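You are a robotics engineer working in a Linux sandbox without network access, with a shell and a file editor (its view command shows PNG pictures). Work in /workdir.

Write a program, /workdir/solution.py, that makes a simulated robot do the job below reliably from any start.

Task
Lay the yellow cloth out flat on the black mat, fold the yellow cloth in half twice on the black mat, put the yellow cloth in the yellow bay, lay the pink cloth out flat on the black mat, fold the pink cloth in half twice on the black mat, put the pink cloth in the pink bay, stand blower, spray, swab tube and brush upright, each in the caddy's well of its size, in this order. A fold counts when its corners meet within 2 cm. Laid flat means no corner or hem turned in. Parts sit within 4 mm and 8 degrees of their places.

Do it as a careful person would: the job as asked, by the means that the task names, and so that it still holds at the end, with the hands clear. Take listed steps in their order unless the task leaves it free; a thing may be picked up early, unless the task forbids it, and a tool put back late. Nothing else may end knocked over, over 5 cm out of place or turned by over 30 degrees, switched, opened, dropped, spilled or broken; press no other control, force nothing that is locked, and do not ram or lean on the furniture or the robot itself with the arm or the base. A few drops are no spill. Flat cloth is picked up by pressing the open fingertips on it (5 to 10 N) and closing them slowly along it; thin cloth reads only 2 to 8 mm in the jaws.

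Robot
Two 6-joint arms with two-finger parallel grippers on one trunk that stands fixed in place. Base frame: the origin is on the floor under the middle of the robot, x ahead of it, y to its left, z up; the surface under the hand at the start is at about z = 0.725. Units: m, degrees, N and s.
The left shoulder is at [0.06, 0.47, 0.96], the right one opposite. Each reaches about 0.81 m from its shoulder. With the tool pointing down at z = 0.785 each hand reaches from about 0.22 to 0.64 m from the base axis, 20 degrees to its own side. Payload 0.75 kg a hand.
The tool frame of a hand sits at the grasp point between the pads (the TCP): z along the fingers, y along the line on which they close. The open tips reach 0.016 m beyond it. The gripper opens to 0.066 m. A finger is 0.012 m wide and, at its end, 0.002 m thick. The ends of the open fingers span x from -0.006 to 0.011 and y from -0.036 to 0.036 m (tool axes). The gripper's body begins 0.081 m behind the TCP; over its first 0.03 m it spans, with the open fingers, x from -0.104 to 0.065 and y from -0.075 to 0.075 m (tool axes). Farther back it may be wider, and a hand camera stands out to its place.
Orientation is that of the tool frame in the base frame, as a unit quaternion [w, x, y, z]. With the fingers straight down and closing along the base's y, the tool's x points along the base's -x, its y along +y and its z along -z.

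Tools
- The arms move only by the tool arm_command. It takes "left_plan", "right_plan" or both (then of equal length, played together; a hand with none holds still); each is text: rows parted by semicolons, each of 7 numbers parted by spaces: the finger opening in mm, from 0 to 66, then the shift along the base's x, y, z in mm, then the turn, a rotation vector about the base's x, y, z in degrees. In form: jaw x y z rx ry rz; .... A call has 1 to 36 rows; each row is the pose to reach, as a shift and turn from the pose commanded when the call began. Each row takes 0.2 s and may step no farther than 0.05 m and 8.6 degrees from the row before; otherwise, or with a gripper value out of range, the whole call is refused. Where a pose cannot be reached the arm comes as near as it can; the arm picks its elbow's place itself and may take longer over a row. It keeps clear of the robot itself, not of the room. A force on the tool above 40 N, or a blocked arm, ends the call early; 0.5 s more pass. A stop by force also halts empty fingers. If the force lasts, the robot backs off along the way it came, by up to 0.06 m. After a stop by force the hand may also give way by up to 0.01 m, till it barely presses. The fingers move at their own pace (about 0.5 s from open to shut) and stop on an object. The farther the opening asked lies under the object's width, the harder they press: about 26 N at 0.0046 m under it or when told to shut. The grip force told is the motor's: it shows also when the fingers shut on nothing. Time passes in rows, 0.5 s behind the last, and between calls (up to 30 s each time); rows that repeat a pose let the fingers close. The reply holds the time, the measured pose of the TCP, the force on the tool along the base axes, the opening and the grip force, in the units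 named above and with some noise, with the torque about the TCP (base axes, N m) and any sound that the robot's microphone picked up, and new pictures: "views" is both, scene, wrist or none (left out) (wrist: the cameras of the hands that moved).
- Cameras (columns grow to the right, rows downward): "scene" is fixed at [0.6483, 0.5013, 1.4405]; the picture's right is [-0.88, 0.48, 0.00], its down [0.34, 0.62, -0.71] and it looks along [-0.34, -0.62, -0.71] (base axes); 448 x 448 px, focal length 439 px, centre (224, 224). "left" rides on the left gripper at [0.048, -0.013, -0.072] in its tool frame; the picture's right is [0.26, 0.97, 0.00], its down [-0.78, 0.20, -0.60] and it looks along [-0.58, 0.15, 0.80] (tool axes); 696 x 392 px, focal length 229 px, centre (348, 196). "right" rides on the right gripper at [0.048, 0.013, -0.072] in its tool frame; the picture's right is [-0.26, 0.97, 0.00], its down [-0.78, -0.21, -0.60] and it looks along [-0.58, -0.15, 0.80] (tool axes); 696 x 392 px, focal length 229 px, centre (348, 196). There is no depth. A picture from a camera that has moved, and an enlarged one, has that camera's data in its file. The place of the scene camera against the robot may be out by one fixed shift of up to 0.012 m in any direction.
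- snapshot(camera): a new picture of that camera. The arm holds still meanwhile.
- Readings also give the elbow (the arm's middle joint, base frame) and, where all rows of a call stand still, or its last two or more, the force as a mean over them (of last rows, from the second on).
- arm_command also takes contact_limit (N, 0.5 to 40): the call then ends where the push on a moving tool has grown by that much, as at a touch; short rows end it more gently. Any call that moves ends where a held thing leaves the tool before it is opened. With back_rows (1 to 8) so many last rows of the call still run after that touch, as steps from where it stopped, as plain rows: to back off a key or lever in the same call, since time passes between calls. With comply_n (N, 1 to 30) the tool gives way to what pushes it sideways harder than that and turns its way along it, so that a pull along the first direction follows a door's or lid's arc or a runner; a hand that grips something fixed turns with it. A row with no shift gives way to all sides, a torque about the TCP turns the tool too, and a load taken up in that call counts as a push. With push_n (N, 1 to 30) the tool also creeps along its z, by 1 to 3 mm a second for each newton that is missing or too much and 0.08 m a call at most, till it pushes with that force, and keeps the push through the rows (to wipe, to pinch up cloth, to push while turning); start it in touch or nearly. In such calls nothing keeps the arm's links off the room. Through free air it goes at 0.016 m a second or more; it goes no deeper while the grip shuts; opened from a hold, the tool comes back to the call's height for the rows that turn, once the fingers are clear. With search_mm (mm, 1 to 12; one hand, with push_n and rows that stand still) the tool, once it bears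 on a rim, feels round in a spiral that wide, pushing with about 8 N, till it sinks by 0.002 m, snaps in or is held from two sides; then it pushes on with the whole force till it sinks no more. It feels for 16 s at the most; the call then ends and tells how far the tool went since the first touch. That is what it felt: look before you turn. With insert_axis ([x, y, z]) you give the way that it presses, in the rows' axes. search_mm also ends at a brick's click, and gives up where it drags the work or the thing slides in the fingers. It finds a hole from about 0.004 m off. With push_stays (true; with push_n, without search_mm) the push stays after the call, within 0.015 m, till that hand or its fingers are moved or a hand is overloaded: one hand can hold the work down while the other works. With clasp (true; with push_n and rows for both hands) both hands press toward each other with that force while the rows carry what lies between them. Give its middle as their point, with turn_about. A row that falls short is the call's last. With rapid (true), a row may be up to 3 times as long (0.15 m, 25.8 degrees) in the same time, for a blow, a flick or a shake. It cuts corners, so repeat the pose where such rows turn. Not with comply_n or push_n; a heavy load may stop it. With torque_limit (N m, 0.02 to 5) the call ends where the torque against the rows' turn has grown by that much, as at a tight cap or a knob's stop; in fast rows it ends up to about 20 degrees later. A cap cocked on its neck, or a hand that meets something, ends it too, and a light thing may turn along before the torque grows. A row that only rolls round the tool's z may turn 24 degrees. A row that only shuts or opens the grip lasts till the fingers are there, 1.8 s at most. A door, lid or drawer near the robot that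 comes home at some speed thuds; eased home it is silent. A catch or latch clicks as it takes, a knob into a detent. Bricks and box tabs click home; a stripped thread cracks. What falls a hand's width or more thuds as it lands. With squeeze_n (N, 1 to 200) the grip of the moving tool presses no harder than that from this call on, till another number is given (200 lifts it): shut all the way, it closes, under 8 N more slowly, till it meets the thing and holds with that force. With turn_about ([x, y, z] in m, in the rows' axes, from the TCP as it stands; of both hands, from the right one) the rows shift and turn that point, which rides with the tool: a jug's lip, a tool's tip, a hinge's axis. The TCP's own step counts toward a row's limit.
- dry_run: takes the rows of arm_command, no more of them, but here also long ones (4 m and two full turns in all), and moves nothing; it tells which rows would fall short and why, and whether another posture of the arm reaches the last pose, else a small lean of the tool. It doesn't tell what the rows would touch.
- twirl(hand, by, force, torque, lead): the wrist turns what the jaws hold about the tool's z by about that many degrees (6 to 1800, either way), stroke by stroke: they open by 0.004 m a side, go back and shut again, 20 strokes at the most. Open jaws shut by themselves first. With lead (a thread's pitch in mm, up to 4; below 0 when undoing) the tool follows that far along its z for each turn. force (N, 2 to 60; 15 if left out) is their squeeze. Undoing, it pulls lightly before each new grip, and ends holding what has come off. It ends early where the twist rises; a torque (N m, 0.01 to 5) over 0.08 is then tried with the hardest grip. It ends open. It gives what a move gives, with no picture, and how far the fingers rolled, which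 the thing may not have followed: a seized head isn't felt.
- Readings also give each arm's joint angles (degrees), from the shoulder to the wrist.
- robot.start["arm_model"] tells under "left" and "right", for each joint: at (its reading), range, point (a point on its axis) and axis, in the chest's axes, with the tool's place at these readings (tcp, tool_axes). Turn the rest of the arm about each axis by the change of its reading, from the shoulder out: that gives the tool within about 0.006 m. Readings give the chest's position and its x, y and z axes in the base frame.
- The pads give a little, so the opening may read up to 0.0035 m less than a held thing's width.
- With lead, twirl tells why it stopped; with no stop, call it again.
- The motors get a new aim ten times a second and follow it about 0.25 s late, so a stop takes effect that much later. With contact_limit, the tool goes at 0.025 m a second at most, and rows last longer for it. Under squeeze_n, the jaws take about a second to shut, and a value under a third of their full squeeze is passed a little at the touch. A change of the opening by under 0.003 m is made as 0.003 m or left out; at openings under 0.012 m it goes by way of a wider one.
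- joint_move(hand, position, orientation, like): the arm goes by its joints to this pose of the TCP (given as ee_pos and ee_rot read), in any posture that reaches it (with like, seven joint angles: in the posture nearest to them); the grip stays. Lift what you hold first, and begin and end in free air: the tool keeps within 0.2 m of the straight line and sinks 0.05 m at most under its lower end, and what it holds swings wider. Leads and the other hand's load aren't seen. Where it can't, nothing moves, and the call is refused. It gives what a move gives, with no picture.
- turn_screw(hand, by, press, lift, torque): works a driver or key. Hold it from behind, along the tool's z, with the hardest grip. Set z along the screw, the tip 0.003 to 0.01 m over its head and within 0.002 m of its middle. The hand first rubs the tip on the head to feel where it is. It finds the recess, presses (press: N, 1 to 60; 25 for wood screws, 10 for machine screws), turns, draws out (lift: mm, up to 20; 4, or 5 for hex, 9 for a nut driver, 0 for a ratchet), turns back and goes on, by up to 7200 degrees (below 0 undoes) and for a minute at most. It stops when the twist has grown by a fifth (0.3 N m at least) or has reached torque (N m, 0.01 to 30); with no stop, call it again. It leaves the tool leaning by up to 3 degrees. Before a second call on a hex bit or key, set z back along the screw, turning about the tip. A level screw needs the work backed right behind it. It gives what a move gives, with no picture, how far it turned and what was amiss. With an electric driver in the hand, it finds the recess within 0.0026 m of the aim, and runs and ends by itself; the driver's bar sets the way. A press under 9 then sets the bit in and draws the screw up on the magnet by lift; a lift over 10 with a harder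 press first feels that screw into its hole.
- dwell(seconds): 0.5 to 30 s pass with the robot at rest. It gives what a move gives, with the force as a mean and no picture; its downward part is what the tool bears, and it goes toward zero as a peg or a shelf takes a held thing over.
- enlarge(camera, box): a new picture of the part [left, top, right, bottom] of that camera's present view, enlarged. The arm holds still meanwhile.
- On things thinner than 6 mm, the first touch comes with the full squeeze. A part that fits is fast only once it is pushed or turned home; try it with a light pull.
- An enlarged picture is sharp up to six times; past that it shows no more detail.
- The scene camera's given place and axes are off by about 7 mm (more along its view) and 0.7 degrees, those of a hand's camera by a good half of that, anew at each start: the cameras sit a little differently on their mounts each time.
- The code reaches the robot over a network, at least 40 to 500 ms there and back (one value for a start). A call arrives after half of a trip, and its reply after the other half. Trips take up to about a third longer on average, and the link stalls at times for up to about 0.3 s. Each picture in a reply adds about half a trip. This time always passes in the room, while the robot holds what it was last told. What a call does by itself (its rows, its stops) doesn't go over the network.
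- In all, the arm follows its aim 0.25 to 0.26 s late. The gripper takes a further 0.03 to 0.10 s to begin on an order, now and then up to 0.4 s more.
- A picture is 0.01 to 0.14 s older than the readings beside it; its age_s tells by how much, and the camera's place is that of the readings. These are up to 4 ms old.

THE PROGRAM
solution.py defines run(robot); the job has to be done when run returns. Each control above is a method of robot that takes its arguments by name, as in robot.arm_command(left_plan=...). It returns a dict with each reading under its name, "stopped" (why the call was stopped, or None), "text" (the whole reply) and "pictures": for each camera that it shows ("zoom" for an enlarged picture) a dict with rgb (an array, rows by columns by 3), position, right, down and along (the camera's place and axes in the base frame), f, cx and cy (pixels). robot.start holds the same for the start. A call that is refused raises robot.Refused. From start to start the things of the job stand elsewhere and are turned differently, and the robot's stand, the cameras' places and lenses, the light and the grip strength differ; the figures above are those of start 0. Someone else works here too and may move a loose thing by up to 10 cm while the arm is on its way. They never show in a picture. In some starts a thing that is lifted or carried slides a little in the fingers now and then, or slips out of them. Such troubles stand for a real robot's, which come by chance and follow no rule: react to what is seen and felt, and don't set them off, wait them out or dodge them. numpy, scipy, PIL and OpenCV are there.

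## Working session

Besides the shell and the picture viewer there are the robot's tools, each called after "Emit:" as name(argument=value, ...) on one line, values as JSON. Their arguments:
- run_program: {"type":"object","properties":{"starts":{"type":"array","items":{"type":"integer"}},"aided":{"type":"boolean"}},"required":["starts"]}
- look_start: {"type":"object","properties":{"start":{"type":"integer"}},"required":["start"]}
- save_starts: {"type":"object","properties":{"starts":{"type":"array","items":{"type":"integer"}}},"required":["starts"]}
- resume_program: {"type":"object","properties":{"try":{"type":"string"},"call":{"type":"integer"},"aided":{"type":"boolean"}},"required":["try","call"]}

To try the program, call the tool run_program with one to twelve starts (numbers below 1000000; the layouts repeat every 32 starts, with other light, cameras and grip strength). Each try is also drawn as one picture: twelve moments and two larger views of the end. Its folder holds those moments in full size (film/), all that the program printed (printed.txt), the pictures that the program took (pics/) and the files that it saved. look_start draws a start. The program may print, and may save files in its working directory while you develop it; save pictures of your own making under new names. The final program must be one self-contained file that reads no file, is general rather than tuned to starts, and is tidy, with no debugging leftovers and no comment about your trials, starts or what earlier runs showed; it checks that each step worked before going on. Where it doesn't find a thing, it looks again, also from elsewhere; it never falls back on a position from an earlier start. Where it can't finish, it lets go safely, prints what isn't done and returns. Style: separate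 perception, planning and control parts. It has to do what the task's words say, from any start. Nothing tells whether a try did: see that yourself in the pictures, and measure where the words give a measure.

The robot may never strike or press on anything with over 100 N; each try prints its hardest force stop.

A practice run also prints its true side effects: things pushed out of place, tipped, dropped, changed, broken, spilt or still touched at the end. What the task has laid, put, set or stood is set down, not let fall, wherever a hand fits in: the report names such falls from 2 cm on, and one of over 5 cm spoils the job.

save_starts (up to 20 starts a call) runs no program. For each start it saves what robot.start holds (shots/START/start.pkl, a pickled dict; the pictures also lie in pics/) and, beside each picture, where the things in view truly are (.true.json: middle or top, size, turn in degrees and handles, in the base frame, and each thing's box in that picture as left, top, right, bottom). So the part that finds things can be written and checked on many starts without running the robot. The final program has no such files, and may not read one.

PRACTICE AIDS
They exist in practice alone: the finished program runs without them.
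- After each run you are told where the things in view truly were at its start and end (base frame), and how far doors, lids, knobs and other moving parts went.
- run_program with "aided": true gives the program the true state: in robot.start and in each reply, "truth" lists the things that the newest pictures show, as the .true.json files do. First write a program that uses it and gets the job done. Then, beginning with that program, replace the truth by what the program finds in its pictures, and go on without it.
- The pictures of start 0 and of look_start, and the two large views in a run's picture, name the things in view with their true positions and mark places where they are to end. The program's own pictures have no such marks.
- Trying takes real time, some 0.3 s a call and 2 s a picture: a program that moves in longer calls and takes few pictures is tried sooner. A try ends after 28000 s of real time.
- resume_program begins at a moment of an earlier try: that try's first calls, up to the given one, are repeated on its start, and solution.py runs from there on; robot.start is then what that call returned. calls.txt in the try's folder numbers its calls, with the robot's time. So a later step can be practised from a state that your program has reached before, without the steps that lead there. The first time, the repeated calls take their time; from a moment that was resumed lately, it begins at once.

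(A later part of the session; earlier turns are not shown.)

```bash
cd /workdir; cat src/d_control.py; sed -n 1,60p runs/084_start1108/dbg.txt | cut -c1-260
```

```text
# --------------------------------------------------------------------------------------
# Control: the arms and the cameras
# --------------------------------------------------------------------------------------
ROW_TIME = 0.2
JOINT_LAG = np.radians([0.12, 0.6, 0.3, 0.0, 0.0, 0.0])
TRIM_LIMIT = np.array([0.025] * 3 + [0.06] * 3)
STIFFNESS = 1400.0
# Fingertips that bear on the table creep outward by this share of the press, and in a slide
# they stay behind by so much along and across the arm.
CREEP = 0.6
SLIDE_LAG = (0.005, 0.012)


class Unfinished(Exception):
    """A step of the job cannot be done."""


class Rig:
    """Moves the hands to calibrated poses. It keeps track of the commanded pose, since the
    robot's rows count from there, and trims away what the soft joints lag behind it."""

    def __init__(self, robot):
        self.robot, self.reading = robot, robot.start
        chest = np.array(robot.start["chest position"])
        self.kinematics = {hand: Kinematics(robot.start["arm_model"][hand], chest) for hand in HANDS}
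        self.calibration = Calibration(self.kinematics, robot.start)
        self.commanded = {hand: read_pose(self.reading, hand) for hand in HANDS}
        self.aim = {hand: self.pose(hand) for hand in HANDS}
        self.trim = {hand: np.zeros(6) for hand in HANDS}
        self.leaning = {hand: np.zeros(6) for hand in HANDS}
        self.adrift = set()
        self.samples = {hand: View(robot.start["pictures"][hand], hand, self.calibration, robot.start) for hand in HANDS}
        self.jaw = {hand: min(1000 * self.reading[hand + "_width"], FULL_OPEN) for hand in HANDS}

    def pose(self, hand):
        """Where the tool truly is."""
        return self.calibration.correction(hand, joint_angles(self.reading, hand)) @ read_pose(self.reading, hand)

    def width(self, hand):
        return self.reading[hand + "_width"]

    def force(self, hand):
        return np.array(self.reading.get(hand + "_mean force", self.reading[hand + "_ft_force"]))

    def outward(self, hand):
        return at_height(direction(radial(self.kinematics[hand], self.aim[hand].p)), 0.0)

    def joints_for(self, hand, pose):
        return self.kinematics[hand].inverse(self.calibration.as_read(hand, pose))[0]

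    def command_for(self, hand, pose):
        """The command that leads the pose by what the joints' friction will hold back."""
        arm, read = self.kinematics[hand], self.calibration.as_read(hand, pose)
        q = arm.inverse(read)[0]
        ahead = arm.forward(q + JOINT_LAG * self.leaning[hand]) @ arm.forward(q).inverse() @ read
        return Pose(ahead.p + self.trim[hand][:3], turn(self.trim[hand][3:]) @ ahead.R)

    def lean_into(self, hand, before, after):
        """Notes which way each joint last moves on the way between two poses."""
        share = max(0.0, 1 - 0.015 / max(norm(after.p - before.p), 0.002 * before.angle_to(after), 1e-6))
        change = self.joints_for(hand, after) - self.joints_for(hand, before.toward(after, share))
        self.leaning[hand] = np.clip(self.leaning[hand] + change / np.radians(0.2), -1, 1)

    def play(self, rows, **options):
        """Sends rows of (commanded pose, opening) for each hand. Gives why it stopped, if it did."""
        count = len(next(iter(rows.values())))
        for first in range(0, count, 36):
            plans = {}
            for hand, part in rows.items():
                origin = self.commanded[hand]
                numbers = [(jaw, *(1000 * (pose.p - origin.p)), *np.degrees(turn_vector(pose.R @ origin.R.T)))
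                           for pose, jaw in part[first:first + 36]]
                plans[hand + "_plan"] = "; ".join(" ".join(f"{v:.3f}" for v in row) for row in numbers)
            self.reading = self.robot.arm_command(**plans, **options)
            short = re.search(r"out of reach\D*(\d+)", self.reading["text"])
            last = first + int(short.group(1)) if short else min(first + 36, count)
            for hand, part in rows.items():
                self.commanded[hand], self.jaw[hand] = part[last - 1]
            if self.reading["stopped"] or short:
                dbg("STOP", self.reading["stopped"], self.reading["text"][:200].split("\ntime")[0])  #dbg
                for hand in rows:
                    self.aim[hand], self.trim[hand] = self.pose(hand), np.zeros(6)
                    if self.reading["stopped"] or hand + " hand out of reach" in self.reading["text"]:
                        self.commanded[hand] = read_pose(self.reading, hand)
                self.adrift |= set(rows) if short else set()
                return self.reading["stopped"] or "out of reach"
        return None

    def follow(self, paths, speed=0.2, jaws=None, pause=0, **options):
        """Takes the hands together through their lists of poses, at `speed` at the most."""
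        paths = {hand: path if isinstance(path, list) else [path] for hand, path in paths.items()}
        jaws = {**self.jaw, **(jaws or {})}
        marks, lengths = {hand: [self.commanded[hand]] for hand in paths}, [0.0]
        for goals in zip(*paths.values()):
            for hand, goal in zip(paths, goals):
                self.lean_into(hand, self.aim[hand], goal)
                self.aim[hand] = goal
            goals = {hand: self.command_for(hand, self.aim[hand]) for hand in paths}
            lengths.append(lengths[-1] + 1e-6 + max(
                max(norm(goal.p - marks[hand][-1].p) / min(speed * ROW_TIME, 0.048), marks[hand][-1].angle_to(goal) / 8.2)
                for hand, goal in goals.items()))
            for hand, goal in goals.items():
                marks[hand].append(goal)
        count = int(np.ceil(lengths[-1]))
        shares = np.interp(np.linspace(0, lengths[-1], count + 1)[1:], lengths, np.arange(len(lengths)))
        legs = np.minimum(shares.astype(int), len(lengths) - 2)
        rows = {hand: [(poses[leg].toward(poses[leg + 1], share - leg), jaws[hand]) for leg, share in zip(legs, shares)]
                + [(poses[-1], jaws[hand])] * pause for hand, poses in marks.items()}
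        return self.play(rows, **options)

    def recover(self, hand):
        """Gives a hand that fell short of a row, or whose wrist has flipped over, a known
        command again, in the posture that the plans assume."""
        if hand not in self.adrift and joint_angles(self.reading, hand)[4] > 0:
            return
        dbg("RECOVER", hand)  #dbg
        self.follow({hand: self.pose(hand).shifted(max(0.0, 0.87 - self.pose(hand).tip[2]) * UP)})
        like = np.insert(np.degrees(self.kinematics[hand].inverse(REST[hand])[0]), 2, 0.0)
        x, y, z, w = Rotation.from_matrix(REST[hand].R).as_quat()
        self.reading = self.robot.joint_move(hand=hand, position=REST[hand].p.tolist(), orientation=[w, x, y, z], like=like.tolist())
        self.commanded[hand], self.aim[hand], self.trim[hand] = read_pose(self.reading, hand), self.pose(hand), np.zeros(6)
        self.adrift.discard(hand)

    def travel(self, goals, over=0.84, **options):
        """Takes empty hands to their goals: up to the height `over`, across by the joints,
        so that no wrist runs into its end, and down."""
        paths = {}
        for hand, goal in goals.items():
            self.recover(hand)
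            start, end = (pose.shifted(max(0.0, over - pose.tip[2]) * UP) for pose in (self.aim[hand], goal))
            paths[hand] = joint_path(self.kinematics[hand], start, end) + [goal]
        for stage in in_turns(paths):
            stop = self.follow(stage, speed=0.24, **options)
            if stop:
                return stop
        return None

    def miss(self, hand):
        """Shift and turn from where the tool is to where it was aimed."""
        pose, aim = self.pose(hand), self.aim[hand]
        return np.concatenate([aim.p - pose.p, turn_vector(aim.R @ pose.R.T)])

    def settle(self, hands, within=0.0015, tries=4, axes=(1, 1, 1)):
        """Trims the command till the tools rest at their aims. Gives whether they do."""
        weights = np.array([*axes, 1, 1, 1], float)
        for _ in range(tries):
            off = [hand for hand in hands if norm(self.miss(hand)[:3] * axes) > within
                   or norm(self.miss(hand)[3:]) > np.radians(1.5)]
            if not off:
                return True
            for hand in off:
                miss = weights * self.miss(hand)
                self.lean_into(hand, self.aim[hand].shifted(-miss[:3]), self.aim[hand])
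                self.trim[hand] = np.clip(self.trim[hand] + 0.6 * miss, -TRIM_LIMIT, TRIM_LIMIT)
            if self.follow({hand: self.aim[hand] for hand in off}, pause=1):
                return False
        return all(norm(self.miss(hand)[:3] * axes) <= within for hand in hands)

    def grip(self, jaws, rows=1, **options):
        """Changes the openings evenly over so many rows; the hands hold still."""
        return self.play({hand: [(self.commanded[hand], self.jaw[hand] + (jaw - self.jaw[hand]) * (k + 1) / rows)
                                 for k in range(rows)] for hand, jaw in jaws.items()}, **options)

    def press(self, forces, deepest=0.014):
        """Lowers the hands, which are just over the surface, till each bears on it with its force."""
        sunk = {hand: 0.0 for hand in forces}
        for _ in range(5):
            steps = {hand: np.clip((force - self.force(hand)[2]) / STIFFNESS, -0.004, deepest - sunk[hand])
                     for hand, force in forces.items()}
            steps = {hand: step for hand, step in steps.items() if abs(step) > 0.001}
            if not steps:
                break
            for hand, step in steps.items():
                sunk[hand] += step
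                self.aim[hand] = self.aim[hand].shifted(-step * UP)
            self.play({hand: [(self.commanded[hand].shifted(-step * (UP + CREEP * self.outward(hand))), self.jaw[hand])] * 3
                       for hand, step in steps.items()})

    def shift(self, shifts, **options):
        return self.follow({hand: self.aim[hand].shifted(shift) for hand, shift in shifts.items()}, **options)

    def rest(self, *hands):
        self.travel({hand: REST[hand] for hand in hands}, over=0.87)

    def approach(self, grasps):
        """Brings the open fingertips over their places. Gives whether they got there."""
        staging = {hand: grasp.pose.shifted(0.06 * UP) for hand, grasp in grasps.items()}
        if len(grasps) == 2:
            apart = room_to_turn(staging)
            staging = {hand: within_reach(self.kinematics[hand], pose.shifted(apart[hand])) for hand, pose in staging.items()}
        idle = {hand: REST[hand] for hand in HANDS if hand not in grasps}
        return not self.travel({**staging, **idle}, over=0.81, jaws={hand: grasp.opening for hand, grasp in grasps.items()})

    def touch(self, grasps, trims=3):
        """Presses the fingertips, which are near their places, on them. Gives whether they got there."""
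        if self.follow({hand: [grasp.pose.shifted(height * UP) for height in (0.04, 0.022)] for hand, grasp in grasps.items()},
                       speed=0.1, jaws={hand: grasp.opening for hand, grasp in grasps.items()}, pause=1):
            return False
        self.settle(grasps, 0.002, trims)
        if self.follow({hand: grasp.pose.shifted(0.002 * UP) for hand, grasp in grasps.items()}, speed=0.05, pause=2):
            return False
        self.press({hand: grasp.force for hand, grasp in grasps.items()})
        state(self, grasps, "pressed")  #dbg
        return True

    def slide_lead(self, hand, drift):
        """How far the command must lead fingertips that are to slide by `drift`."""
        way, outward = at_height(drift, 0.0) / max(norm(drift[:2]), 0.003), self.outward(hand)
        along = (way @ outward) * outward
        return SLIDE_LAG[0] * along + SLIDE_LAG[1] * (way - along)

    def stroke(self, grasps, opening, shares):
        """Slides the fingertips along the surface to another opening, by these shares of the way."""
        leads = {hand: self.slide_lead(hand, grasp.drift) for hand, grasp in grasps.items()}
        stop = self.play({hand: [(self.commanded[hand].shifted(share * grasp.drift + min(1.0, 3 * share) * leads[hand]),
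                                  grasp.opening + share * (opening - grasp.opening)) for share in shares]
                          for hand, grasp in grasps.items()})
        if not stop:
            self.aim.update({hand: self.aim[hand].shifted(grasp.drift) for hand, grasp in grasps.items()})
        return stop

    def iron(self, strokes):
        """Presses the shut fingertips, which are near their places, on cloth and opens them slowly."""
        if self.touch(strokes, trims=1):
            self.stroke(strokes, FULL_OPEN, [*np.linspace(0.125, 1, 8), 1.0])
            state(self, strokes, "ironed")  #dbg

    def nudge(self, hand, stroke):
        """Presses the fingertips on cloth and slides them along."""
        if self.approach({hand: stroke}) and self.touch({hand: stroke}, trims=1):
            self.stroke({hand: stroke}, stroke.opening, (0.25, 0.5, 0.75, 1.0, 1.0))
            state(self, [hand], "nudged")  #dbg
        self.withdraw([hand])

    def take(self, grasps):
        """Presses the open fingertips on cloth and shuts them slowly. Gives the hands that hold it."""
        if not (self.approach(grasps) and self.touch(grasps)):
            return []
        if self.stroke(grasps, 0.0, (0.18, 0.36, 0.54, 0.7, 1.0, 1.0)):
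            self.grip({hand: 0.0 for hand in grasps})
        dbg("closing error", {h: (mm(self.pose(h).tip - g.shut.tip), mm(g.drift)) for h, g in grasps.items()})  #dbg
        state(self, grasps, "shut")  #dbg
        return self.holding(grasps)

    def holding(self, hands):
        return [hand for hand in hands if self.width(hand) > 0.0008]

    def pursue(self, paths, **options):
        """Follows paths with cloth in the hands, also when it stirs in the fingers."""
        for _ in range(3):
            stop = self.follow(paths, **options)
            if not stop or "left" not in stop.replace("left hand", ""):
                break
            hand, path = next(iter(paths.items()))
            passed = np.argmin([norm(pose.p - self.aim[hand].p) for pose in path])
            paths = {hand: path[min(passed + 1, len(path) - 1):] for hand, path in paths.items()}
        return stop

    def let_go(self, hands, opening=36.0):
        """Opens the hands and takes them up and apart."""
        self.grip({hand: max(opening, self.jaw[hand]) for hand in hands})
        self.withdraw(hands)

    def withdraw(self, hands):
        poses = {hand: self.aim[hand].shifted(0.06 * UP) for hand in hands}
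        apart = room_to_turn(poses) if len(poses) == 2 else {hand: np.zeros(3) for hand in hands}
        self.follow({hand: [within_reach(self.kinematics[hand], pose.shifted(share * apart[hand])) for share in (0, 1)]
                     for hand, pose in poses.items()}, speed=0.15)

    def look(self, camera, box=None):
        """A new view of a camera, or of the part `box` of its picture, enlarged."""
        if box is None:
            picture = self.robot.snapshot(camera=camera)["pictures"][camera]
        else:
            picture = self.robot.enlarge(camera=camera, box=[int(v) for v in box])["pictures"]["zoom"]
        return View(picture, camera, self.calibration, self.reading)

    def face(self, hand, centre, cover, heights):
        """Has a hand's camera look down on a square of the table, with the other hand out of the way."""
        steps = np.linspace(-cover, cover, 7)
        points = np.array([at_height(centre + np.array(offset), MAT_Z) for offset in itertools.product(steps, steps)])
        pose = viewing_pose(self.kinematics[hand], self.samples[hand], points, heights)
        self.travel({**REST, hand: pose}, over=0.87, jaws={hand: FULL_OPEN}, pause=2)

    def survey(self, hand, centre, cover, margin, heights=(0.48, 0.42, 0.36, 0.30)):
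        """An enlarged view of a square of the table, and a plan of it with a margin."""
        self.face(hand, centre, cover, heights)
        grid = Grid(centre - cover - margin, centre + cover + margin, 0.001)
        return self.look_at(hand, grid.points(MAT_Z)[::10, ::10].reshape(-1, 3)), grid

    def look_at(self, hand, points):
        """An enlarged view of the part of a hand's picture that shows these points."""
        sample = self.samples[hand]
        pixels = sample.project(points, self.pose(hand) @ self.calibration.camera_in_tool(hand))[0]
        size = np.array(sample.rgb.shape[1::-1])
        low = np.clip(pixels.min(axis=0), 0, size - 40)
        return self.look(hand, [*low, *np.clip(pixels.max(axis=0), low + 40, size)])
[2 3s] mat 0.3000001311302185 [ 0.45 -0.11  0.  ]
[2 3s] caddy 0.12068695574998856 [ 0.48 -0.38  0.  ]
[40 55s] calibrated [703, 968] 398 [[0.3, -0.2, 0.2, -1.8, -0.0, -2.0], [0.4, 0.1, -0.2, -0.3, -0.4, 1.7], [451.4, -98.5, 5.1], [482.1, -368.1, 4.0]]
[44 68s] see yellow area 0.30 open 0.29 top 0.776
[44 68s] quad [257.7, 73.2, 123.8, 187.6] dent bulge blunt skew margin [20.3, 25.1, 33.1, 100.2, -162.6] [33.1, 1.6, 12.7, 0.4]
[44 68s] spread merit [0.64, 0.71] rough_spread
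[44 68s] spread {'left': 'yaw -35 lean 10', 'right': 'yaw 32 lean 36'}
[52 82s] pressed {'left': ([564, 129, 731], [2.3, -1.1, 9.4], 41.8), 'right': ([412, 118, 732], [-1.7, -2.0, 7.5], 41.8)}
[53 84s] closing error {'left': ([1.3, -5.0, 5.2], [6.4, 9.0, -2.0]), 'right': ([3.5, 4.4, 11.2], [-5.9, 9.3, -2.0])}
[53 84s] shut {'left': ([569, 135, 730], [1.1, -2.5, 10.1], 3.7), 'right': ([408, 129, 736], [-1.6, -5.5, 9.0], 3.3)}
[54 86s] lifted {'left': ([565, 141, 737], [0.4, -0.6, -1.6], 3.5), 'right': ([405, 124, 742], [2.3, 5.4, -2.4], 3.3)}
[56 90s] tauten [183.2, 171.4, 22.2] -7.1
[57 91s] tauten [205.2, 188.6, 17.2] 8.2
[58 92s] tauten [227.2, 207.4, 18.8] 10.2
[59 94s] tauten [249.2, 218.2, 10.8] 17.5
[59 94s] taut neat False {'left': ([360, 110, 1033], [2.8, -8.9, 1.3], 3.5), 'right': ([355, -109, 1034], [3.7, 8.6, 1.7], 3.3)}
[65 106s] see yellow area 0.47 open 0.44 top 0.769
[65 106s] quad [165.8, 275.4, 155.8, 232.3] dent bulge blunt skew margin [61.7, 15.1, 91.7, 123.4, -79.2] [91.7, 3.1, 4.2, 1.5]
[65 106s] spread merit [1.24, 0.7] rough_spread
[65 106s] spread {'left': 'yaw -51 lean 17', 'right': 'yaw 24 lean 25'}
[74 121s] pressed {'left': ([553, 58, 732], [1.8, -0.6, 7.3], 41.4), 'right': ([622, -118, 731], [-0.1, -0.3, 8.0], 42.0)}
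[75 123s] closing error {'left': ([-2.2, 1.0, 2.2], [8.6, 6.9, -2.0]), 'right': ([1.4, 2.1, 5.2], [-4.4, 10.1, -2.0])}
[75 123s] shut {'left': ([559, 65, 729], [-4.3, 2.8, 5.0], 1.1), 'right': ([617, -106, 730], [-1.9, -4.1, 4.6], 2.2)}
[76 124s] lifted {'left': ([558, 69, 738], [-0.8, 0.2, -1.8], 1.1), 'right': ([612, -108, 742], [1.9, 1.2, -1.6], 2.2)}
[78 128s] tauten [207.0, 198.0, 19.6] -5.1
[79 129s] tauten [229.0, 204.9, 6.9] 15.3
[79 129s] taut neat False {'left': ([362, 103, 1036], [3.6, -7.9, 1.2], 1.1), 'right': ([360, -102, 1035], [2.9, 7.4, 0.8], 2.2)}
[85 141s] see yellow area 0.90 open 0.88 top 0.751
[85 141s] quad [240.0, 241.0, 253.6, 252.2] dent bulge blunt skew margin [38.0, 4.7, 53.2, 10.5, -66.2] [3.8, 53.2, 1.0, 4.6]
[85 141s] spread merit [1.6, 1.03] hem_spread
[85 141s] spread {'left': 'yaw -81 lean 4', 'right': 'yaw 106 lean 13'}
[94 155s] pressed {'left': ([402, 77, 726], [-0.7, 1.4, 8.7], 36.1), 'right': ([451, -130, 730], [-1.6, -2.0, 7.4], 36.3)}
[95 157s] closing error {'left': ([-0.6, 1.6, 1.0], [10.9, 1.7, -1.3]), 'right': ([0.2, 1.3, 3.2], [10.6, 3.1, -1.3])}
[95 157s] shut {'left': ([415, 79, 726], [-4.7, 2.3, 7.0], 2.0), 'right': ([462, -125, 730], [-5.4, -2.0, 6.0], 2.2)}
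[96 158s] lifted {'left': ([414, 79, 743], [3.1, -2.9, -1.1], 2.0), 'right': ([462, -125, 751], [3.8, 2.3, -2.0], 2.2)}
[99 164s] taut neat In {'left': ([628, 17, 1020], [1.4, -0.5, 0.8], 1.8), 'right': ([630, -173, 1026], [4.8, 1.8, 2.3], 2.2)}
[100 168s] laid {'left': ([349, 23, 745], [2.8, -1.9, -0.9], 1.8), 'right': ([358, -180, 762], [-0.3, 0.4, 0.1], 2.2)}
[100 168s] unroll ['left', 'right']
[109 180s] pressed {'left': ([380, 12, 731], [1.5, -2.2, 7.2], 7.5), 'right': ([390, -172, 730], [-1.4, 0.3, 6.6], 7.3)}
[110 183s] ironed {'left': ([353, 22, 731], [5.5, -4.1, 5.7], 66.0), 'right': ([360, -181, 731], [4.1, 1.2, 5.1], 66.0)}
[113 189s] see yellow area 0.88 open 0.84 top 0.753
[113 189s] quad [224.1, 254.3, 204.7, 258.5] dent bulge blunt skew margin [11.5, 26.3, 4.8, 2.9, 11.9] [2.8, 3.7, 0.3, 4.8]
[113 189s] OFF iron nr1(-15, 10, 4) fr0(-13,  8, 0) fl3( 28,  2, 0) nl2(-28, 14, 3) [224 254 205 258]
[113 189s] lacks [(0, 51.1), (1, 20.9)]
[113 189s] quad [224.1, 254.3, 204.7, 258.5] dent bulge blunt skew margin [11.5, 26.3, 4.8, 2.9, 11.9] [2.8, 3.7, 0.3, 4.8]
[120 200s] pressed {'right': ([396, -56, 728], [0.0, 0.2, 7.6], 7.3)}
[121 202s] ironed {'right': ([365, -58, 729], [5.2, 2.3, 5.2], 66.0)}
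[127 210s] pressed {'right': ([352, 35, 729], [-0.3, -0.9, 6.3], 6.8)}
[128 212s] ironed {'right': ([320, 36, 730], [5.0, 3.9, 6.3], 66.0)}
[131 217s] see yellow area 0.90 open 0.86 top 0.751
[131 217s] OFF iron nr1( -7,  8, 3) fr0(-12,  8, 0) fl3( 21,  4, 0) nl2(-31, 13, 6) [234 258 205 250]
[131 217s] lacks [(0, 43.8), (1, 33.9), (1, 22.4)]
[131 217s] quad [233.6, 257.9, 205.4, 250.3] dent bulge blunt skew margin [10.7, 29.2, 4.5, 4.1, -0.4] [3.6, 4.5, 0.6, 2.2]
[137 227s] pressed {'right': ([382, -33, 728], [-0.7, -0.7, 7.3], 7.7)}
[138 230s] ironed {'right': ([352, -32, 730], [4.7, 2.5, 3.9], 66.0)}
[144 239s] pressed {'right': ([493, -108, 729], [1.2, 0.3, 5.7], 8.6)}
[145 241s] ironed {'right': ([522, -104, 730], [-6.8, -2.4, 5.9], 66.0)}
[151 250s] pressed {'right': ([365, -141, 728], [0.9, -0.1, 8.3], 7.7)}
[152 252s] ironed {'right': ([332, -138, 730], [4.4, 2.1, 6.5], 66.0)}
[155 256s] see yellow area 0.92 open 0.88 top 0.751
```

```bash
cd /workdir; cat dev/dbg.py | sed -n 1,200p; grep -h "REL\|OFF strip\|OFF packet\| packet\| strip \[" runs/084_start1107/dbg.txt runs/084_start1100/dbg.txt | cut -c1-220
```

```text
import pickle, time, os, traceback
np.set_printoptions(precision=4,suppress=True,linewidth=200)
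_ST={'n':0,'log':[],'truth':{},'t':0,'img':0}
def dbg(*a):
    with open('dbg.txt','a') as f: print(f"[{_ST['n']} {_ST['t']:.0f}s]",*a,file=f)
def dimg(name,im):
    _ST['img']+=1
    os.makedirs('d',exist_ok=True); cv2.imwrite(f"d/{_ST['n']:03d}_{name}.png",im[...,::-1] if im.ndim==3 else im)
def dsave(name,obj):
    os.makedirs('d',exist_ok=True); pickle.dump(obj,open(f"d/{_ST['n']:03d}_{name}.pkl",'wb'))
def _truth(r):
    T=r.get('truth')
    if isinstance(T,dict): T=T.get('things',[])
    for t in T or []: _ST['truth'][t['name']]=t
def truth(n): return _ST['truth'].get(n)
class Tap:
    def __init__(s,robot): s._r=robot; s.start=robot.start; s.Refused=robot.Refused; _truth(robot.start)
    def __getattr__(s,n):
        f=getattr(s._r,n)
        def g(**k):
            t=time.time()
            try: r=f(**k)
            except Exception as e:
                _ST['n']+=1; dbg('REFUSED',n,e); raise
            _ST['n']+=1; _ST['t']=r.get('time',_ST['t']); _truth(r)
            _ST['log'].append((_ST['n'],n,k,{a:b for a,b in r.items() if a!='pictures'},time.time()-t))
            return r
        return g
def checkpoint(obj,name=''):
    """state for resume_program"""
    rig=obj.rig if hasattr(obj,'rig') else obj
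    robot=rig.robot; rig.robot=None
    os.makedirs('ck',exist_ok=True); pickle.dump((obj,_ST['n'],_ST['truth']),open(f"ck/{_ST['n']:03d}{name}.pkl",'wb')); rig.robot=robot
class _U(pickle.Unpickler):
    def find_class(s,m,n):
        if n in globals() and isinstance(globals()[n],type) and not m.startswith(('numpy','scipy','builtins')): return globals()[n]
        return super().find_class(m,n)
def dload(f): return _U(open(f,'rb')).load()
def restore(f,robot):
    obj,_ST['n'],T=dload(f); _ST['truth'].update(T); rig=obj.rig if hasattr(obj,'rig') else obj
    rig.robot=robot
    return obj
def wrap_run(f):
    def run(robot):
        import sys,types
        m=sys.modules.get(Pose.__module__)
        if m is None or getattr(m,'Pose',None) is not Pose:
            m=types.ModuleType(Pose.__module__); m.__dict__.update(globals()); sys.modules[Pose.__module__]=m
        t=time.time()
        try: f(Tap(robot))
        except Exception:
            dbg(traceback.format_exc()); raise
        finally:
            dbg('real time %.0f cpu %.0f'%(time.time()-t,time.process_time())); pickle.dump(_ST['log'],open('log.pkl','wb'))
    return run
def mm(v): return np.round(np.array(v,float)*1000,1).tolist()
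def state(rig,hs,name): dbg(name,{h:(np.round(rig.pose(h).tip*1000).astype(int).tolist(),rig.force(h).round(1).tolist(),mm(rig.width(h))) for h in hs})
def true_corners(rig,colour=None):
    t=truth((colour or _ST.get('cloth','yellow'))+' cloth'); m=truth('black mat')
    if not t or not m: return None
    c=np.array(t['own_corners']); x,y,a=rig.calibration.values['mat','place']
    c[:,:2]=(c[:,:2]-m['top'][:2])@about_z(np.degrees(a))[:2,:2].T+[x,y]; return c
def spread_of(colour):
    t=truth(colour+' cloth')
    if t:
        c=np.array(t['own_corners']); c=c[np.argsort(c[:,2])]; dbg('REL',np.round((c-c[0])[1:]*1000).astype(int).tolist(),'max %.0f'%(1000*max(norm(a-b) for a in c for b in c)),t['centre'],t['top_z'])
def report(job,S):
    t=truth(job.colour+' cloth'); _ST['tc']=true_corners(job.rig,job.colour)
    dbg('see',job.colour,'area %.2f'%(S.area/CLOTH_SIDE**2),*(('open',t['lies_open'],'top',t['top_z']) if t else ()))
    if t and S.area<0.58*CLOTH_SIDE**2:
        c=np.array(t['own_corners']); D=sorted((norm(c[i]-c[j]),i,j) for i in range(4) for j in range(i))
        if D[5][0]<0.06: spread_of(job.colour)
        elif D[1][0]<0.05: dbg('PAIRS',[np.round((c[i]-c[j])*np.sign(c[i][2]-c[j][2])*1000).astype(int).tolist() for _,i,j in D[:2]])
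    dsave('see',(S.view,S.grid,dict(_ST['truth'])))
def draw(S,view,name,marks=(),dots=()):
    g=Grid(S.centre-0.2,S.centre+0.2,0.001); im,k=g.sample(view,view.rgb,CLOTH_Z); im[~k]//=3; im=im.copy()
    P=lambda p: tuple(int(round(v)) for v in g.cells(p)[::-1])
    for c in S.corners:
        cv2.putText(im,f'{c.angle:.0f}/{c.crookedness*1000:.1f}',P(c.point-0.016*c.inward+[0.004,-0.025]),0,0.42,(0,200,255),1)
    if _ST.get('tc') is not None:
        for i,c in enumerate(_ST['tc']): cv2.circle(im,P(c),4,(0,255,0),2)
    for a,b in marks: cv2.line(im,P(a),P(b),(255,0,0),3)
    for p in dots: cv2.circle(im,P(p),3,(255,255,255),-1)
    dimg(name,im)
def show(S,name,grasps,handles=None):
    draw(S,S.view,name,[g.fingertips for g in grasps.values()],[h.point for h in (handles or {}).values()])
    if grasps: dbg(name,{h:'yaw %.0f lean %.0f'%(wrap(g.yaw),np.degrees(np.arccos(-g.pose.R[2,2]))) for h,g in grasps.items()})
def variant():
    m=re.search(r'start(\d+)',os.getcwd()); return int(m.group(1))
def runno(): return int(os.getcwd().split('/')[-1][:3])
ITEM_NAMES={'blower':'air blower','spray':'screen spray','swab tube':'swab tube','brush':'dusting brush'}
def item_truth(item):
    t=truth(ITEM_NAMES[item.name]); c=truth('cleaning caddy')
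    if not t or not c: return None
    a=c['yaw']+90; d=about_z(-a)@(np.array(t['centre'])-c['centre'])+[-item.well_x,-0.026-WELL_ROW,0]
    return 'true',mm(d[:2]),'foot',mm(t['foot_top_z'][0]),'tilt',t['tilt']
def item_error(rig,item,pose,well=None):
    t=truth(ITEM_NAMES[item.name]); c=truth('cleaning caddy')
    if not t or not c: return None
    if well is not None: return item_truth(item)
    C=rig.calibration.place('caddy'); p=C.apply(about_z(-c['yaw']-90)@(np.array(t['centre'])-c['centre'])+[0,-0.026,0])
    return np.round(1000*(pose.p-p)[:2]).astype(int).tolist()
def outlined(view,item,pose,well=None):
    im=np.clip(view.rgb*1.4,0,255).astype(np.uint8).copy()
    if pose is not None:
        for p in view.project(pose.apply(Figure(view,item,pose).edges()[0]))[0]: cv2.circle(im,tuple(int(round(v)) for v in np.clip(p,-1e4,1e4)),1,(255,255,0),-1)
    if well is not None:
        for r in (item.bore,item.bore+WELL_RIM):
            for a in range(0,360,10): cv2.circle(im,tuple(int(round(v)) for v in view.project(at_height(well+r*direction(a),CADDY_TOP))[0]),1,(255,0,255),-1)
    return im
def offsets(job,q,name=''):
    c=true_corners(job.rig,job.colour); out=[]
    if c is None: return
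    for i,p in enumerate(c):
        k=int(np.argmin(np.linalg.norm(q.corners-p[:2],axis=1))); sx=[1,-1,-1,1][k]; sy=[1,1,-1,-1][k]
        out.append((k,i,'%s%d(%3d,%3d,%2d)'%(['nr','fr','fl','nl'][k],i,1000*sx*(p[0]-q.corners[k][0]),1000*sy*(p[1]-q.corners[k][1]),1000*(p[2]-.728))))
    dbg('OFF',name,' '.join(o[2] for o in sorted(out)),np.round(q.lengths*1000).astype(int))
def peek(rig,name,hand='right',at=None):
    v=rig.look_at(hand,(rig.pose(hand).tip if at is None else at)+np.array(list(itertools.product((-.035,.035),(-.04,.04),(0,)))))
    dsave(name,v); dimg(name,cv2.resize(np.clip(v.rgb*1.5,0,255).astype(np.uint8),(400,int(400*v.rgb.shape[0]/v.rgb.shape[1])),interpolation=cv2.INTER_AREA))
[169 273s] strip [126.8, 262.6, 129.8, 256.2] dent bulge blunt skew margin [1.7, 3.5, 7.6, 2.1, 17.4]
[169 273s] OFF strip fr2( 11,  0, 0) fr3(  9,  3, 4) fl0(  8,  6, 9) fl1( 19,  8,11) [127 263 130 256]
[189 301s] REL [[10, -8, 1], [-1, 27, 4], [3, 10, 12]] max 37 [0.405, -0.01, 0.732] 0.748
[199 319s] REL [[9, -8, 1], [-2, 29, 6], [4, 16, 7]] max 39 [0.407, -0.009, 0.733] 0.747
[199 319s] packet [131.2, 142.5, 124.7, 136.5] dent bulge blunt skew margin [2.9, 6.0, 8.6, 5.4, -7.1]
[199 319s] OFF packet fl0( -1, 37, 2) fl1(  7, 29, 1) fl2(  3, 13, 8) fl3(  9,  0, 7) [131 142 125 137]
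[214 345s] REL [[-12, 11, 2], [-2, 14, 11], [-9, 27, 11]] max 31 [0.394, -0.378, 0.734] 0.749
[226 362s] REL [[-10, 9, 1], [-12, 36, 2], [-4, 23, 9]] max 38 [0.393, -0.372, 0.734] 0.75
[357 585s] strip [129.8, 262.1, 131.3, 255.0] dent bulge blunt skew margin [1.3, 4.3, 5.0, 3.8, 18.2]
[357 585s] OFF strip fr1(  7,  3, 2) fr2( 10,  2, 2) fl0(  7,  3,12) fl3(  7,  4, 1) [130 262 131 255]
[381 618s] REL [[0, 2, 8], [-10, 1, 8], [-6, 5, 9]] max 13 [0.488, -0.013, 0.731] 0.743
[163 315s] strip [128.6, 256.6, 132.6, 252.6] dent bulge blunt skew margin [2.3, 3.6, 5.1, 3.3, 24.5]
[163 315s] OFF strip fr1( 19, 13, 0) fr2(  7,  0,11) fl0(  7,  2, 3) fl3(  5,  4, 6) [129 257 133 253]
[181 346s] REL [[3, -3, 2], [-2, 14, 8], [-9, -19, 15]] max 34 [0.399, -0.021, 0.733] 0.754
[190 366s] REL [[3, -3, 2], [-3, 16, 10], [-2, -13, 18]] max 30 [0.4, -0.015, 0.733] 0.748
[190 366s] packet [135.5, 141.2, 130.2, 128.4] dent bulge blunt skew margin [2.0, 5.4, 12.3, 10.8, 2.5]
[190 366s] OFF packet fl0(  3, 13, 1) fl1(  5, 26,19) fl2(  6, -2,11) fl3(  0, 16, 3) [136 141 130 128]
[206 397s] REL [[2, -3, 2], [-15, 11, 12], [-8, -15, 17]] max 27 [0.384, -0.375, 0.735] 0.757
[215 412s] REL [[2, -2, 2], [-15, 20, 8], [-9, 1, 16]] max 28 [0.384, -0.368, 0.734] 0.751
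```

```bash
cd /workdir; cat src/b_perception2.py; ls runs/*/d/*packet*.pkl | wc -l; ls runs/*/d/*bay*.pkl | wc -l; ls runs/084_start1107/d
```

```text
# --------------------------------------------------------------------------------------
# Perception: the cloths
# --------------------------------------------------------------------------------------
@dataclass
class Corner:
    """A convex point of a silhouette, with the directions in which its two edges leave it."""

    point: np.ndarray
    ahead: np.ndarray
    behind: np.ndarray
    crookedness: float
    index: int

    @property
    def inward(self):
        return unit(self.ahead + self.behind)

    @property
    def angle(self):
        return float(np.degrees(np.arccos(np.clip(self.ahead @ self.behind, -1, 1))))


def fit_line(points):
    """Middle, direction (from the first point to the last) and scatter of points on a line."""
    middle = points.mean(axis=0)
    _, spread, axes = np.linalg.svd(points - middle, full_matrices=False)
    return middle, axes[0] * np.sign(axes[0] @ (points[-1] - points[0])), spread[1] / np.sqrt(len(points))


def crossing(a, along_a, b, along_b):
    return a + along_a * np.linalg.lstsq(np.stack([along_a, -along_b], axis=1), b - a, rcond=None)[0][0]


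def shadow_lines(brightness, mask):
    """How much darker than its surroundings each cell of the mask is: layers' edges and creases."""
    fine, coarse = (ndimage.gaussian_filter(np.log(brightness + 5) * mask, blur) / np.maximum(ndimage.gaussian_filter(1.0 * mask, blur), 0.001)
                    for blur in (1, 4))
    return (coarse - fine) * mask


class Silhouette:
    """The shape of a cloth seen from above. Its rim runs anticlockwise, a point each mm."""

    def __init__(self, grid, mask, known, brightness):
        self.grid, self.mask = grid, mask
        self.shadows = shadow_lines(brightness, ndimage.binary_erosion(mask, iterations=3))
        cells = max(cv2.findContours(mask.astype(np.uint8), cv2.RETR_EXTERNAL, cv2.CHAIN_APPROX_NONE)[0], key=len)[:, 0, ::-1]
        unknown = cv2.dilate(np.pad(~known, 1, constant_values=True).astype(np.uint8), np.ones((7, 7), np.uint8))[1:-1, 1:-1]
        self.hidden = float(unknown[cells[:, 0], cells[:, 1]].sum() * grid.step)
        rim = ndimage.gaussian_filter1d(grid.places(cells), 1.5, axis=0, mode="wrap")
        if np.sum(rim[:, 0] * np.roll(rim[:, 1], -1) - rim[:, 1] * np.roll(rim[:, 0], -1)) < 0:
            rim = rim[::-1]
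        run = np.concatenate([[0], np.cumsum(np.linalg.norm(np.diff(rim, axis=0), axis=1))])
        self.rim = np.stack([np.interp(np.arange(0, run[-1], 0.001), run, rim[:, k]) for k in (0, 1)], axis=1)
        self.area = float(mask.sum() * grid.step ** 2)
        self.centre = grid.places(np.argwhere(mask).mean(axis=0))
        self.corners = self.find_corners()

    def stretch(self, first, last):
        """The rim's points from one index to another, in that order."""
        return self.rim[np.arange(first, last, 1 if last > first else -1) % len(self.rim)]

    def find_corners(self, arm=22):
        ahead, behind = np.roll(self.rim, -arm, axis=0) - self.rim, self.rim - np.roll(self.rim, arm, axis=0)
        bend = np.arctan2(behind[:, 0] * ahead[:, 1] - behind[:, 1] * ahead[:, 0], (behind * ahead).sum(axis=1))
        peaks = (bend == ndimage.maximum_filter1d(bend, 2 * arm + 1, mode="wrap")) & (bend > np.radians(24))
        corners = []
        for index in np.flatnonzero(peaks):
            (a, ahead, off_a), (b, behind, off_b) = (fit_line(self.stretch(index + 5 * way, index + 40 * way)) for way in (1, -1))
            point = crossing(a, ahead, b, behind)
            blunt = norm(point - self.rim[index])
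            corners.append(Corner(point if blunt < 0.005 else self.rim[index], ahead, behind,
                                  max(off_a, off_b, 0.2 * blunt), int(index)))
        return corners

    def inward(self, index, arm=25):
        """The direction into the cloth at a point of the rim."""
        return left_of(unit(self.rim[(index + arm) % len(self.rim)] - self.rim[index - arm]))

    def covers(self, places):
        cells = np.moveaxis(self.grid.cells(places), -1, 0)
        return ndimage.map_coordinates(self.mask.astype(np.uint8), cells.reshape(2, -1), order=0).reshape(cells.shape[1:]) > 0

    def shadow_near(self, place, reach):
        """The strength of the shadow lines within reach of a place."""
        return float(np.percentile(self.shadows[np.linalg.norm(self.grid.points(0.0)[..., :2] - place, axis=2) < reach], 98))

    def section(self, place, along, reach):
        """From where to where the cloth lies on a line through `place`, within `reach` of it."""
        steps = np.arange(-reach, reach, 0.001)
        runs, count = ndimage.label(self.covers(place + steps[:, None] * along))
        if not count:
            return 0.0, 0.0
        run = steps[runs == runs[np.where(runs > 0, np.abs(steps), np.inf).argmin()]]
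        return float(run[0]), float(run[-1])

    def extent(self, along):
        return float((self.rim @ along).min()), float((self.rim @ along).max())


def over_caddy(caddy, places, margin):
    """Whether places lie within a margin round the caddy, whose frame is given."""
    local = (np.asarray(places)[..., :2] - caddy.p[:2]) @ caddy.R[:2, :2]
    return np.all((local > CADDY_BOX[0] - margin) & (local < CADDY_BOX[1] + margin), axis=-1)


def largest_patch(mask):
    mask = ndimage.binary_fill_holes(cv2.morphologyEx(mask.astype(np.uint8), cv2.MORPH_OPEN, np.ones((3, 3), np.uint8)))
    patches, count = ndimage.label(mask)
    return patches == 1 + np.bincount(patches.ravel(), minlength=2)[1:].argmax()


def cloth_silhouette(view, colour, grid, z=CLOTH_Z, barred=False):
    """The largest patch of the colour outside the barred cells, or None."""
    strength, known = grid.sample(view, colour_strength(view.rgb, colour), z)
    allowed = known & ~np.asarray(barred)
    core = largest_patch((strength > 0.12) & allowed)
    if core.sum() * grid.step ** 2 < 0.003:
        return None
    distance = ndimage.distance_transform_edt(~core) * grid.step
    around = np.median(np.clip(strength[(distance > 0.005) & (distance < 0.015)], -0.12, 0.05))
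    mask = (strength > (np.median(strength[core]) + around) / 2) & allowed & (distance < 0.02)
    return Silhouette(grid, largest_patch(mask), known, grid.sample(view, view.rgb.max(axis=2).astype(np.float32), z)[0])


class Quad:
    """The four straight sides that fit a silhouette best. The corners run near right, far
    right, far left, near left; side k leads from corner k to the next."""

    def __init__(self, shape):
        self.shape = shape
        box = cv2.boxPoints(cv2.minAreaRect((1000 * shape.rim).astype(np.float32))).astype(float) / 1000
        box = box[np.argsort([wrap(heading(corner - box.mean(axis=0))) for corner in box])]
        sides = [self.fit_side(start, end) for start, end in zip(box, np.roll(box, -1, axis=0))]
        self.corners = np.array([crossing(*sides[k - 1], *sides[k]) for k in range(4)])
        self.centre = self.corners.mean(axis=0)
        self.sides = np.roll(self.corners, -1, axis=0) - self.corners
        self.lengths = np.linalg.norm(self.sides, axis=1)
        depth = np.min([(shape.rim - corner) @ left_of(unit(side)) for corner, side in zip(self.corners, self.sides)], axis=0)
        from_corners = np.linalg.norm(shape.rim - self.corners[:, None], axis=2)
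        self.dent, self.bulge = float(depth[from_corners.min(axis=0) > 0.03].max(initial=0.0)), float(-depth.min())
        self.blunts = from_corners.min(axis=1)
        self.blunt = float(self.blunts.max())
        self.skew = abs(norm(self.corners[2] - self.corners[0]) - norm(self.corners[3] - self.corners[1]))

    def fit_side(self, start, end):
        along = unit(end - start)
        run, depth = (self.shape.rim - start) @ along, (self.shape.rim - start) @ left_of(along)
        near = (run > 0.015) & (run < norm(end - start) - 0.015) & (depth < 0.035)
        if near.sum() < 10:
            return start, along
        line = np.array([0.0, np.median(depth[near])])
        for _ in range(8):
            line = np.polyfit(run[near], depth[near], 1, w=1 / np.hypot(0.002, depth[near] - np.polyval(line, run[near])))
        return start + line[1] * left_of(along), unit(along + line[0] * left_of(along))

    def middle_of(self, side):
        return self.corners[side] + self.sides[side] / 2

    def rim_at(self, side, onward=0.0):
        """The point of the true rim by the middle of a side, or so far on from it."""
        inside = self.middle_of(side) + onward * unit(self.sides[side]) + 0.02 * self.inward(side)
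        return inside + self.shape.section(inside, self.inward(side), 0.04)[0] * self.inward(side)

    def inward(self, side):
        return left_of(unit(self.sides[side]))

    def margin_on(self, frame, size):
        """How far the cloth keeps inside a rectangle of that size round a frame."""
        return float((size / 2 - np.abs((self.shape.rim - frame.p[:2]) @ frame.R[:2, :2])).min())


def is_neat_strip(strip):
    """Whether a cloth that is folded once has its corners together, going by its outline."""
    return (np.all(np.abs(strip.lengths - CLOTH_SIDE * np.array([0.5, 1, 0.5, 1]) - 0.003) < [0.008, 0.012, 0.008, 0.012])
            and strip.blunt < 0.013 and max(strip.dent, strip.bulge) < 0.009)


@dataclass
class Lack:
    """A place on the rim of an open cloth where so much of it seems turned in. The lower the
    rank, the surer it is that this side, and not the opposite one, is at fault."""

    point: np.ndarray
    outward: np.ndarray
    depth: float
    rank: int


def find_lacks(sheet):
    """Where a nearly open cloth falls short of its full square: blunt corners, and both ends
    of each line across it that is too short."""
    shape, lacks = sheet.shape, []
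    for corner, blunt in zip(sheet.corners, sheet.blunts):
        index = int(np.linalg.norm(shape.rim - corner, axis=1).argmin())
        lacks.append(Lack(shape.rim[index], -shape.inward(index, 8), 1.5 * blunt, 0))
    for side in range(4):
        inward, opposite = sheet.inward(side), (side + 2) % 4
        runs, depths = ((shape.rim - sheet.corners[side]) @ way for way in (unit(sheet.sides[side]), inward))
        for run in np.linspace(0.017, sheet.lengths[side] - 0.017, 9):
            line = np.flatnonzero(np.abs(runs - run) < 0.004)
            if len(line):
                first, last = line[depths[line].argmin()], line[depths[line].argmax()]
                dent_opposite = max(0.0, (shape.rim[last] - sheet.corners[opposite]) @ sheet.inward(opposite))
                depth = CLOTH_SIDE - (depths[last] - depths[first]) - dent_opposite
                here, there = (shape.shadow_near(shape.rim[end] + way * inward, 0.025) for end, way in ((first, 0.015), (last, -0.015)))
                lacks.append(Lack(shape.rim[first], -inward, depth, 0 if depths[first] > 0.005 else 1 if here > there else 2))
    return lacks
0
74
044_drag.png
044_see.pkl
061_hidden.png
063_see.pkl
063_spread.png
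085_see.pkl
085_spread.png
105_see.pkl
105_spread.png
133_iron.png
133_see.pkl
142_iron.png
142_see.pkl
151_fold1.png
151_see.pkl
169_see.pkl
169_strip.png
199_packet.png
199_see.pkl
214_bay.pkl
214_bay.png
226_bay.pkl
230_drag.png
230_see.pkl
244_hidden.png
246_see.pkl
246_spread.png
269_see.pkl
269_spread.png
289_see.pkl
289_spread.png
315_iron.png
315_see.pkl
343_fold1.png
343_see.pkl
357_see.pkl
357_strip.pngls: cannot access 'runs/*/d/*packet*.pkl': No such file or directory
```

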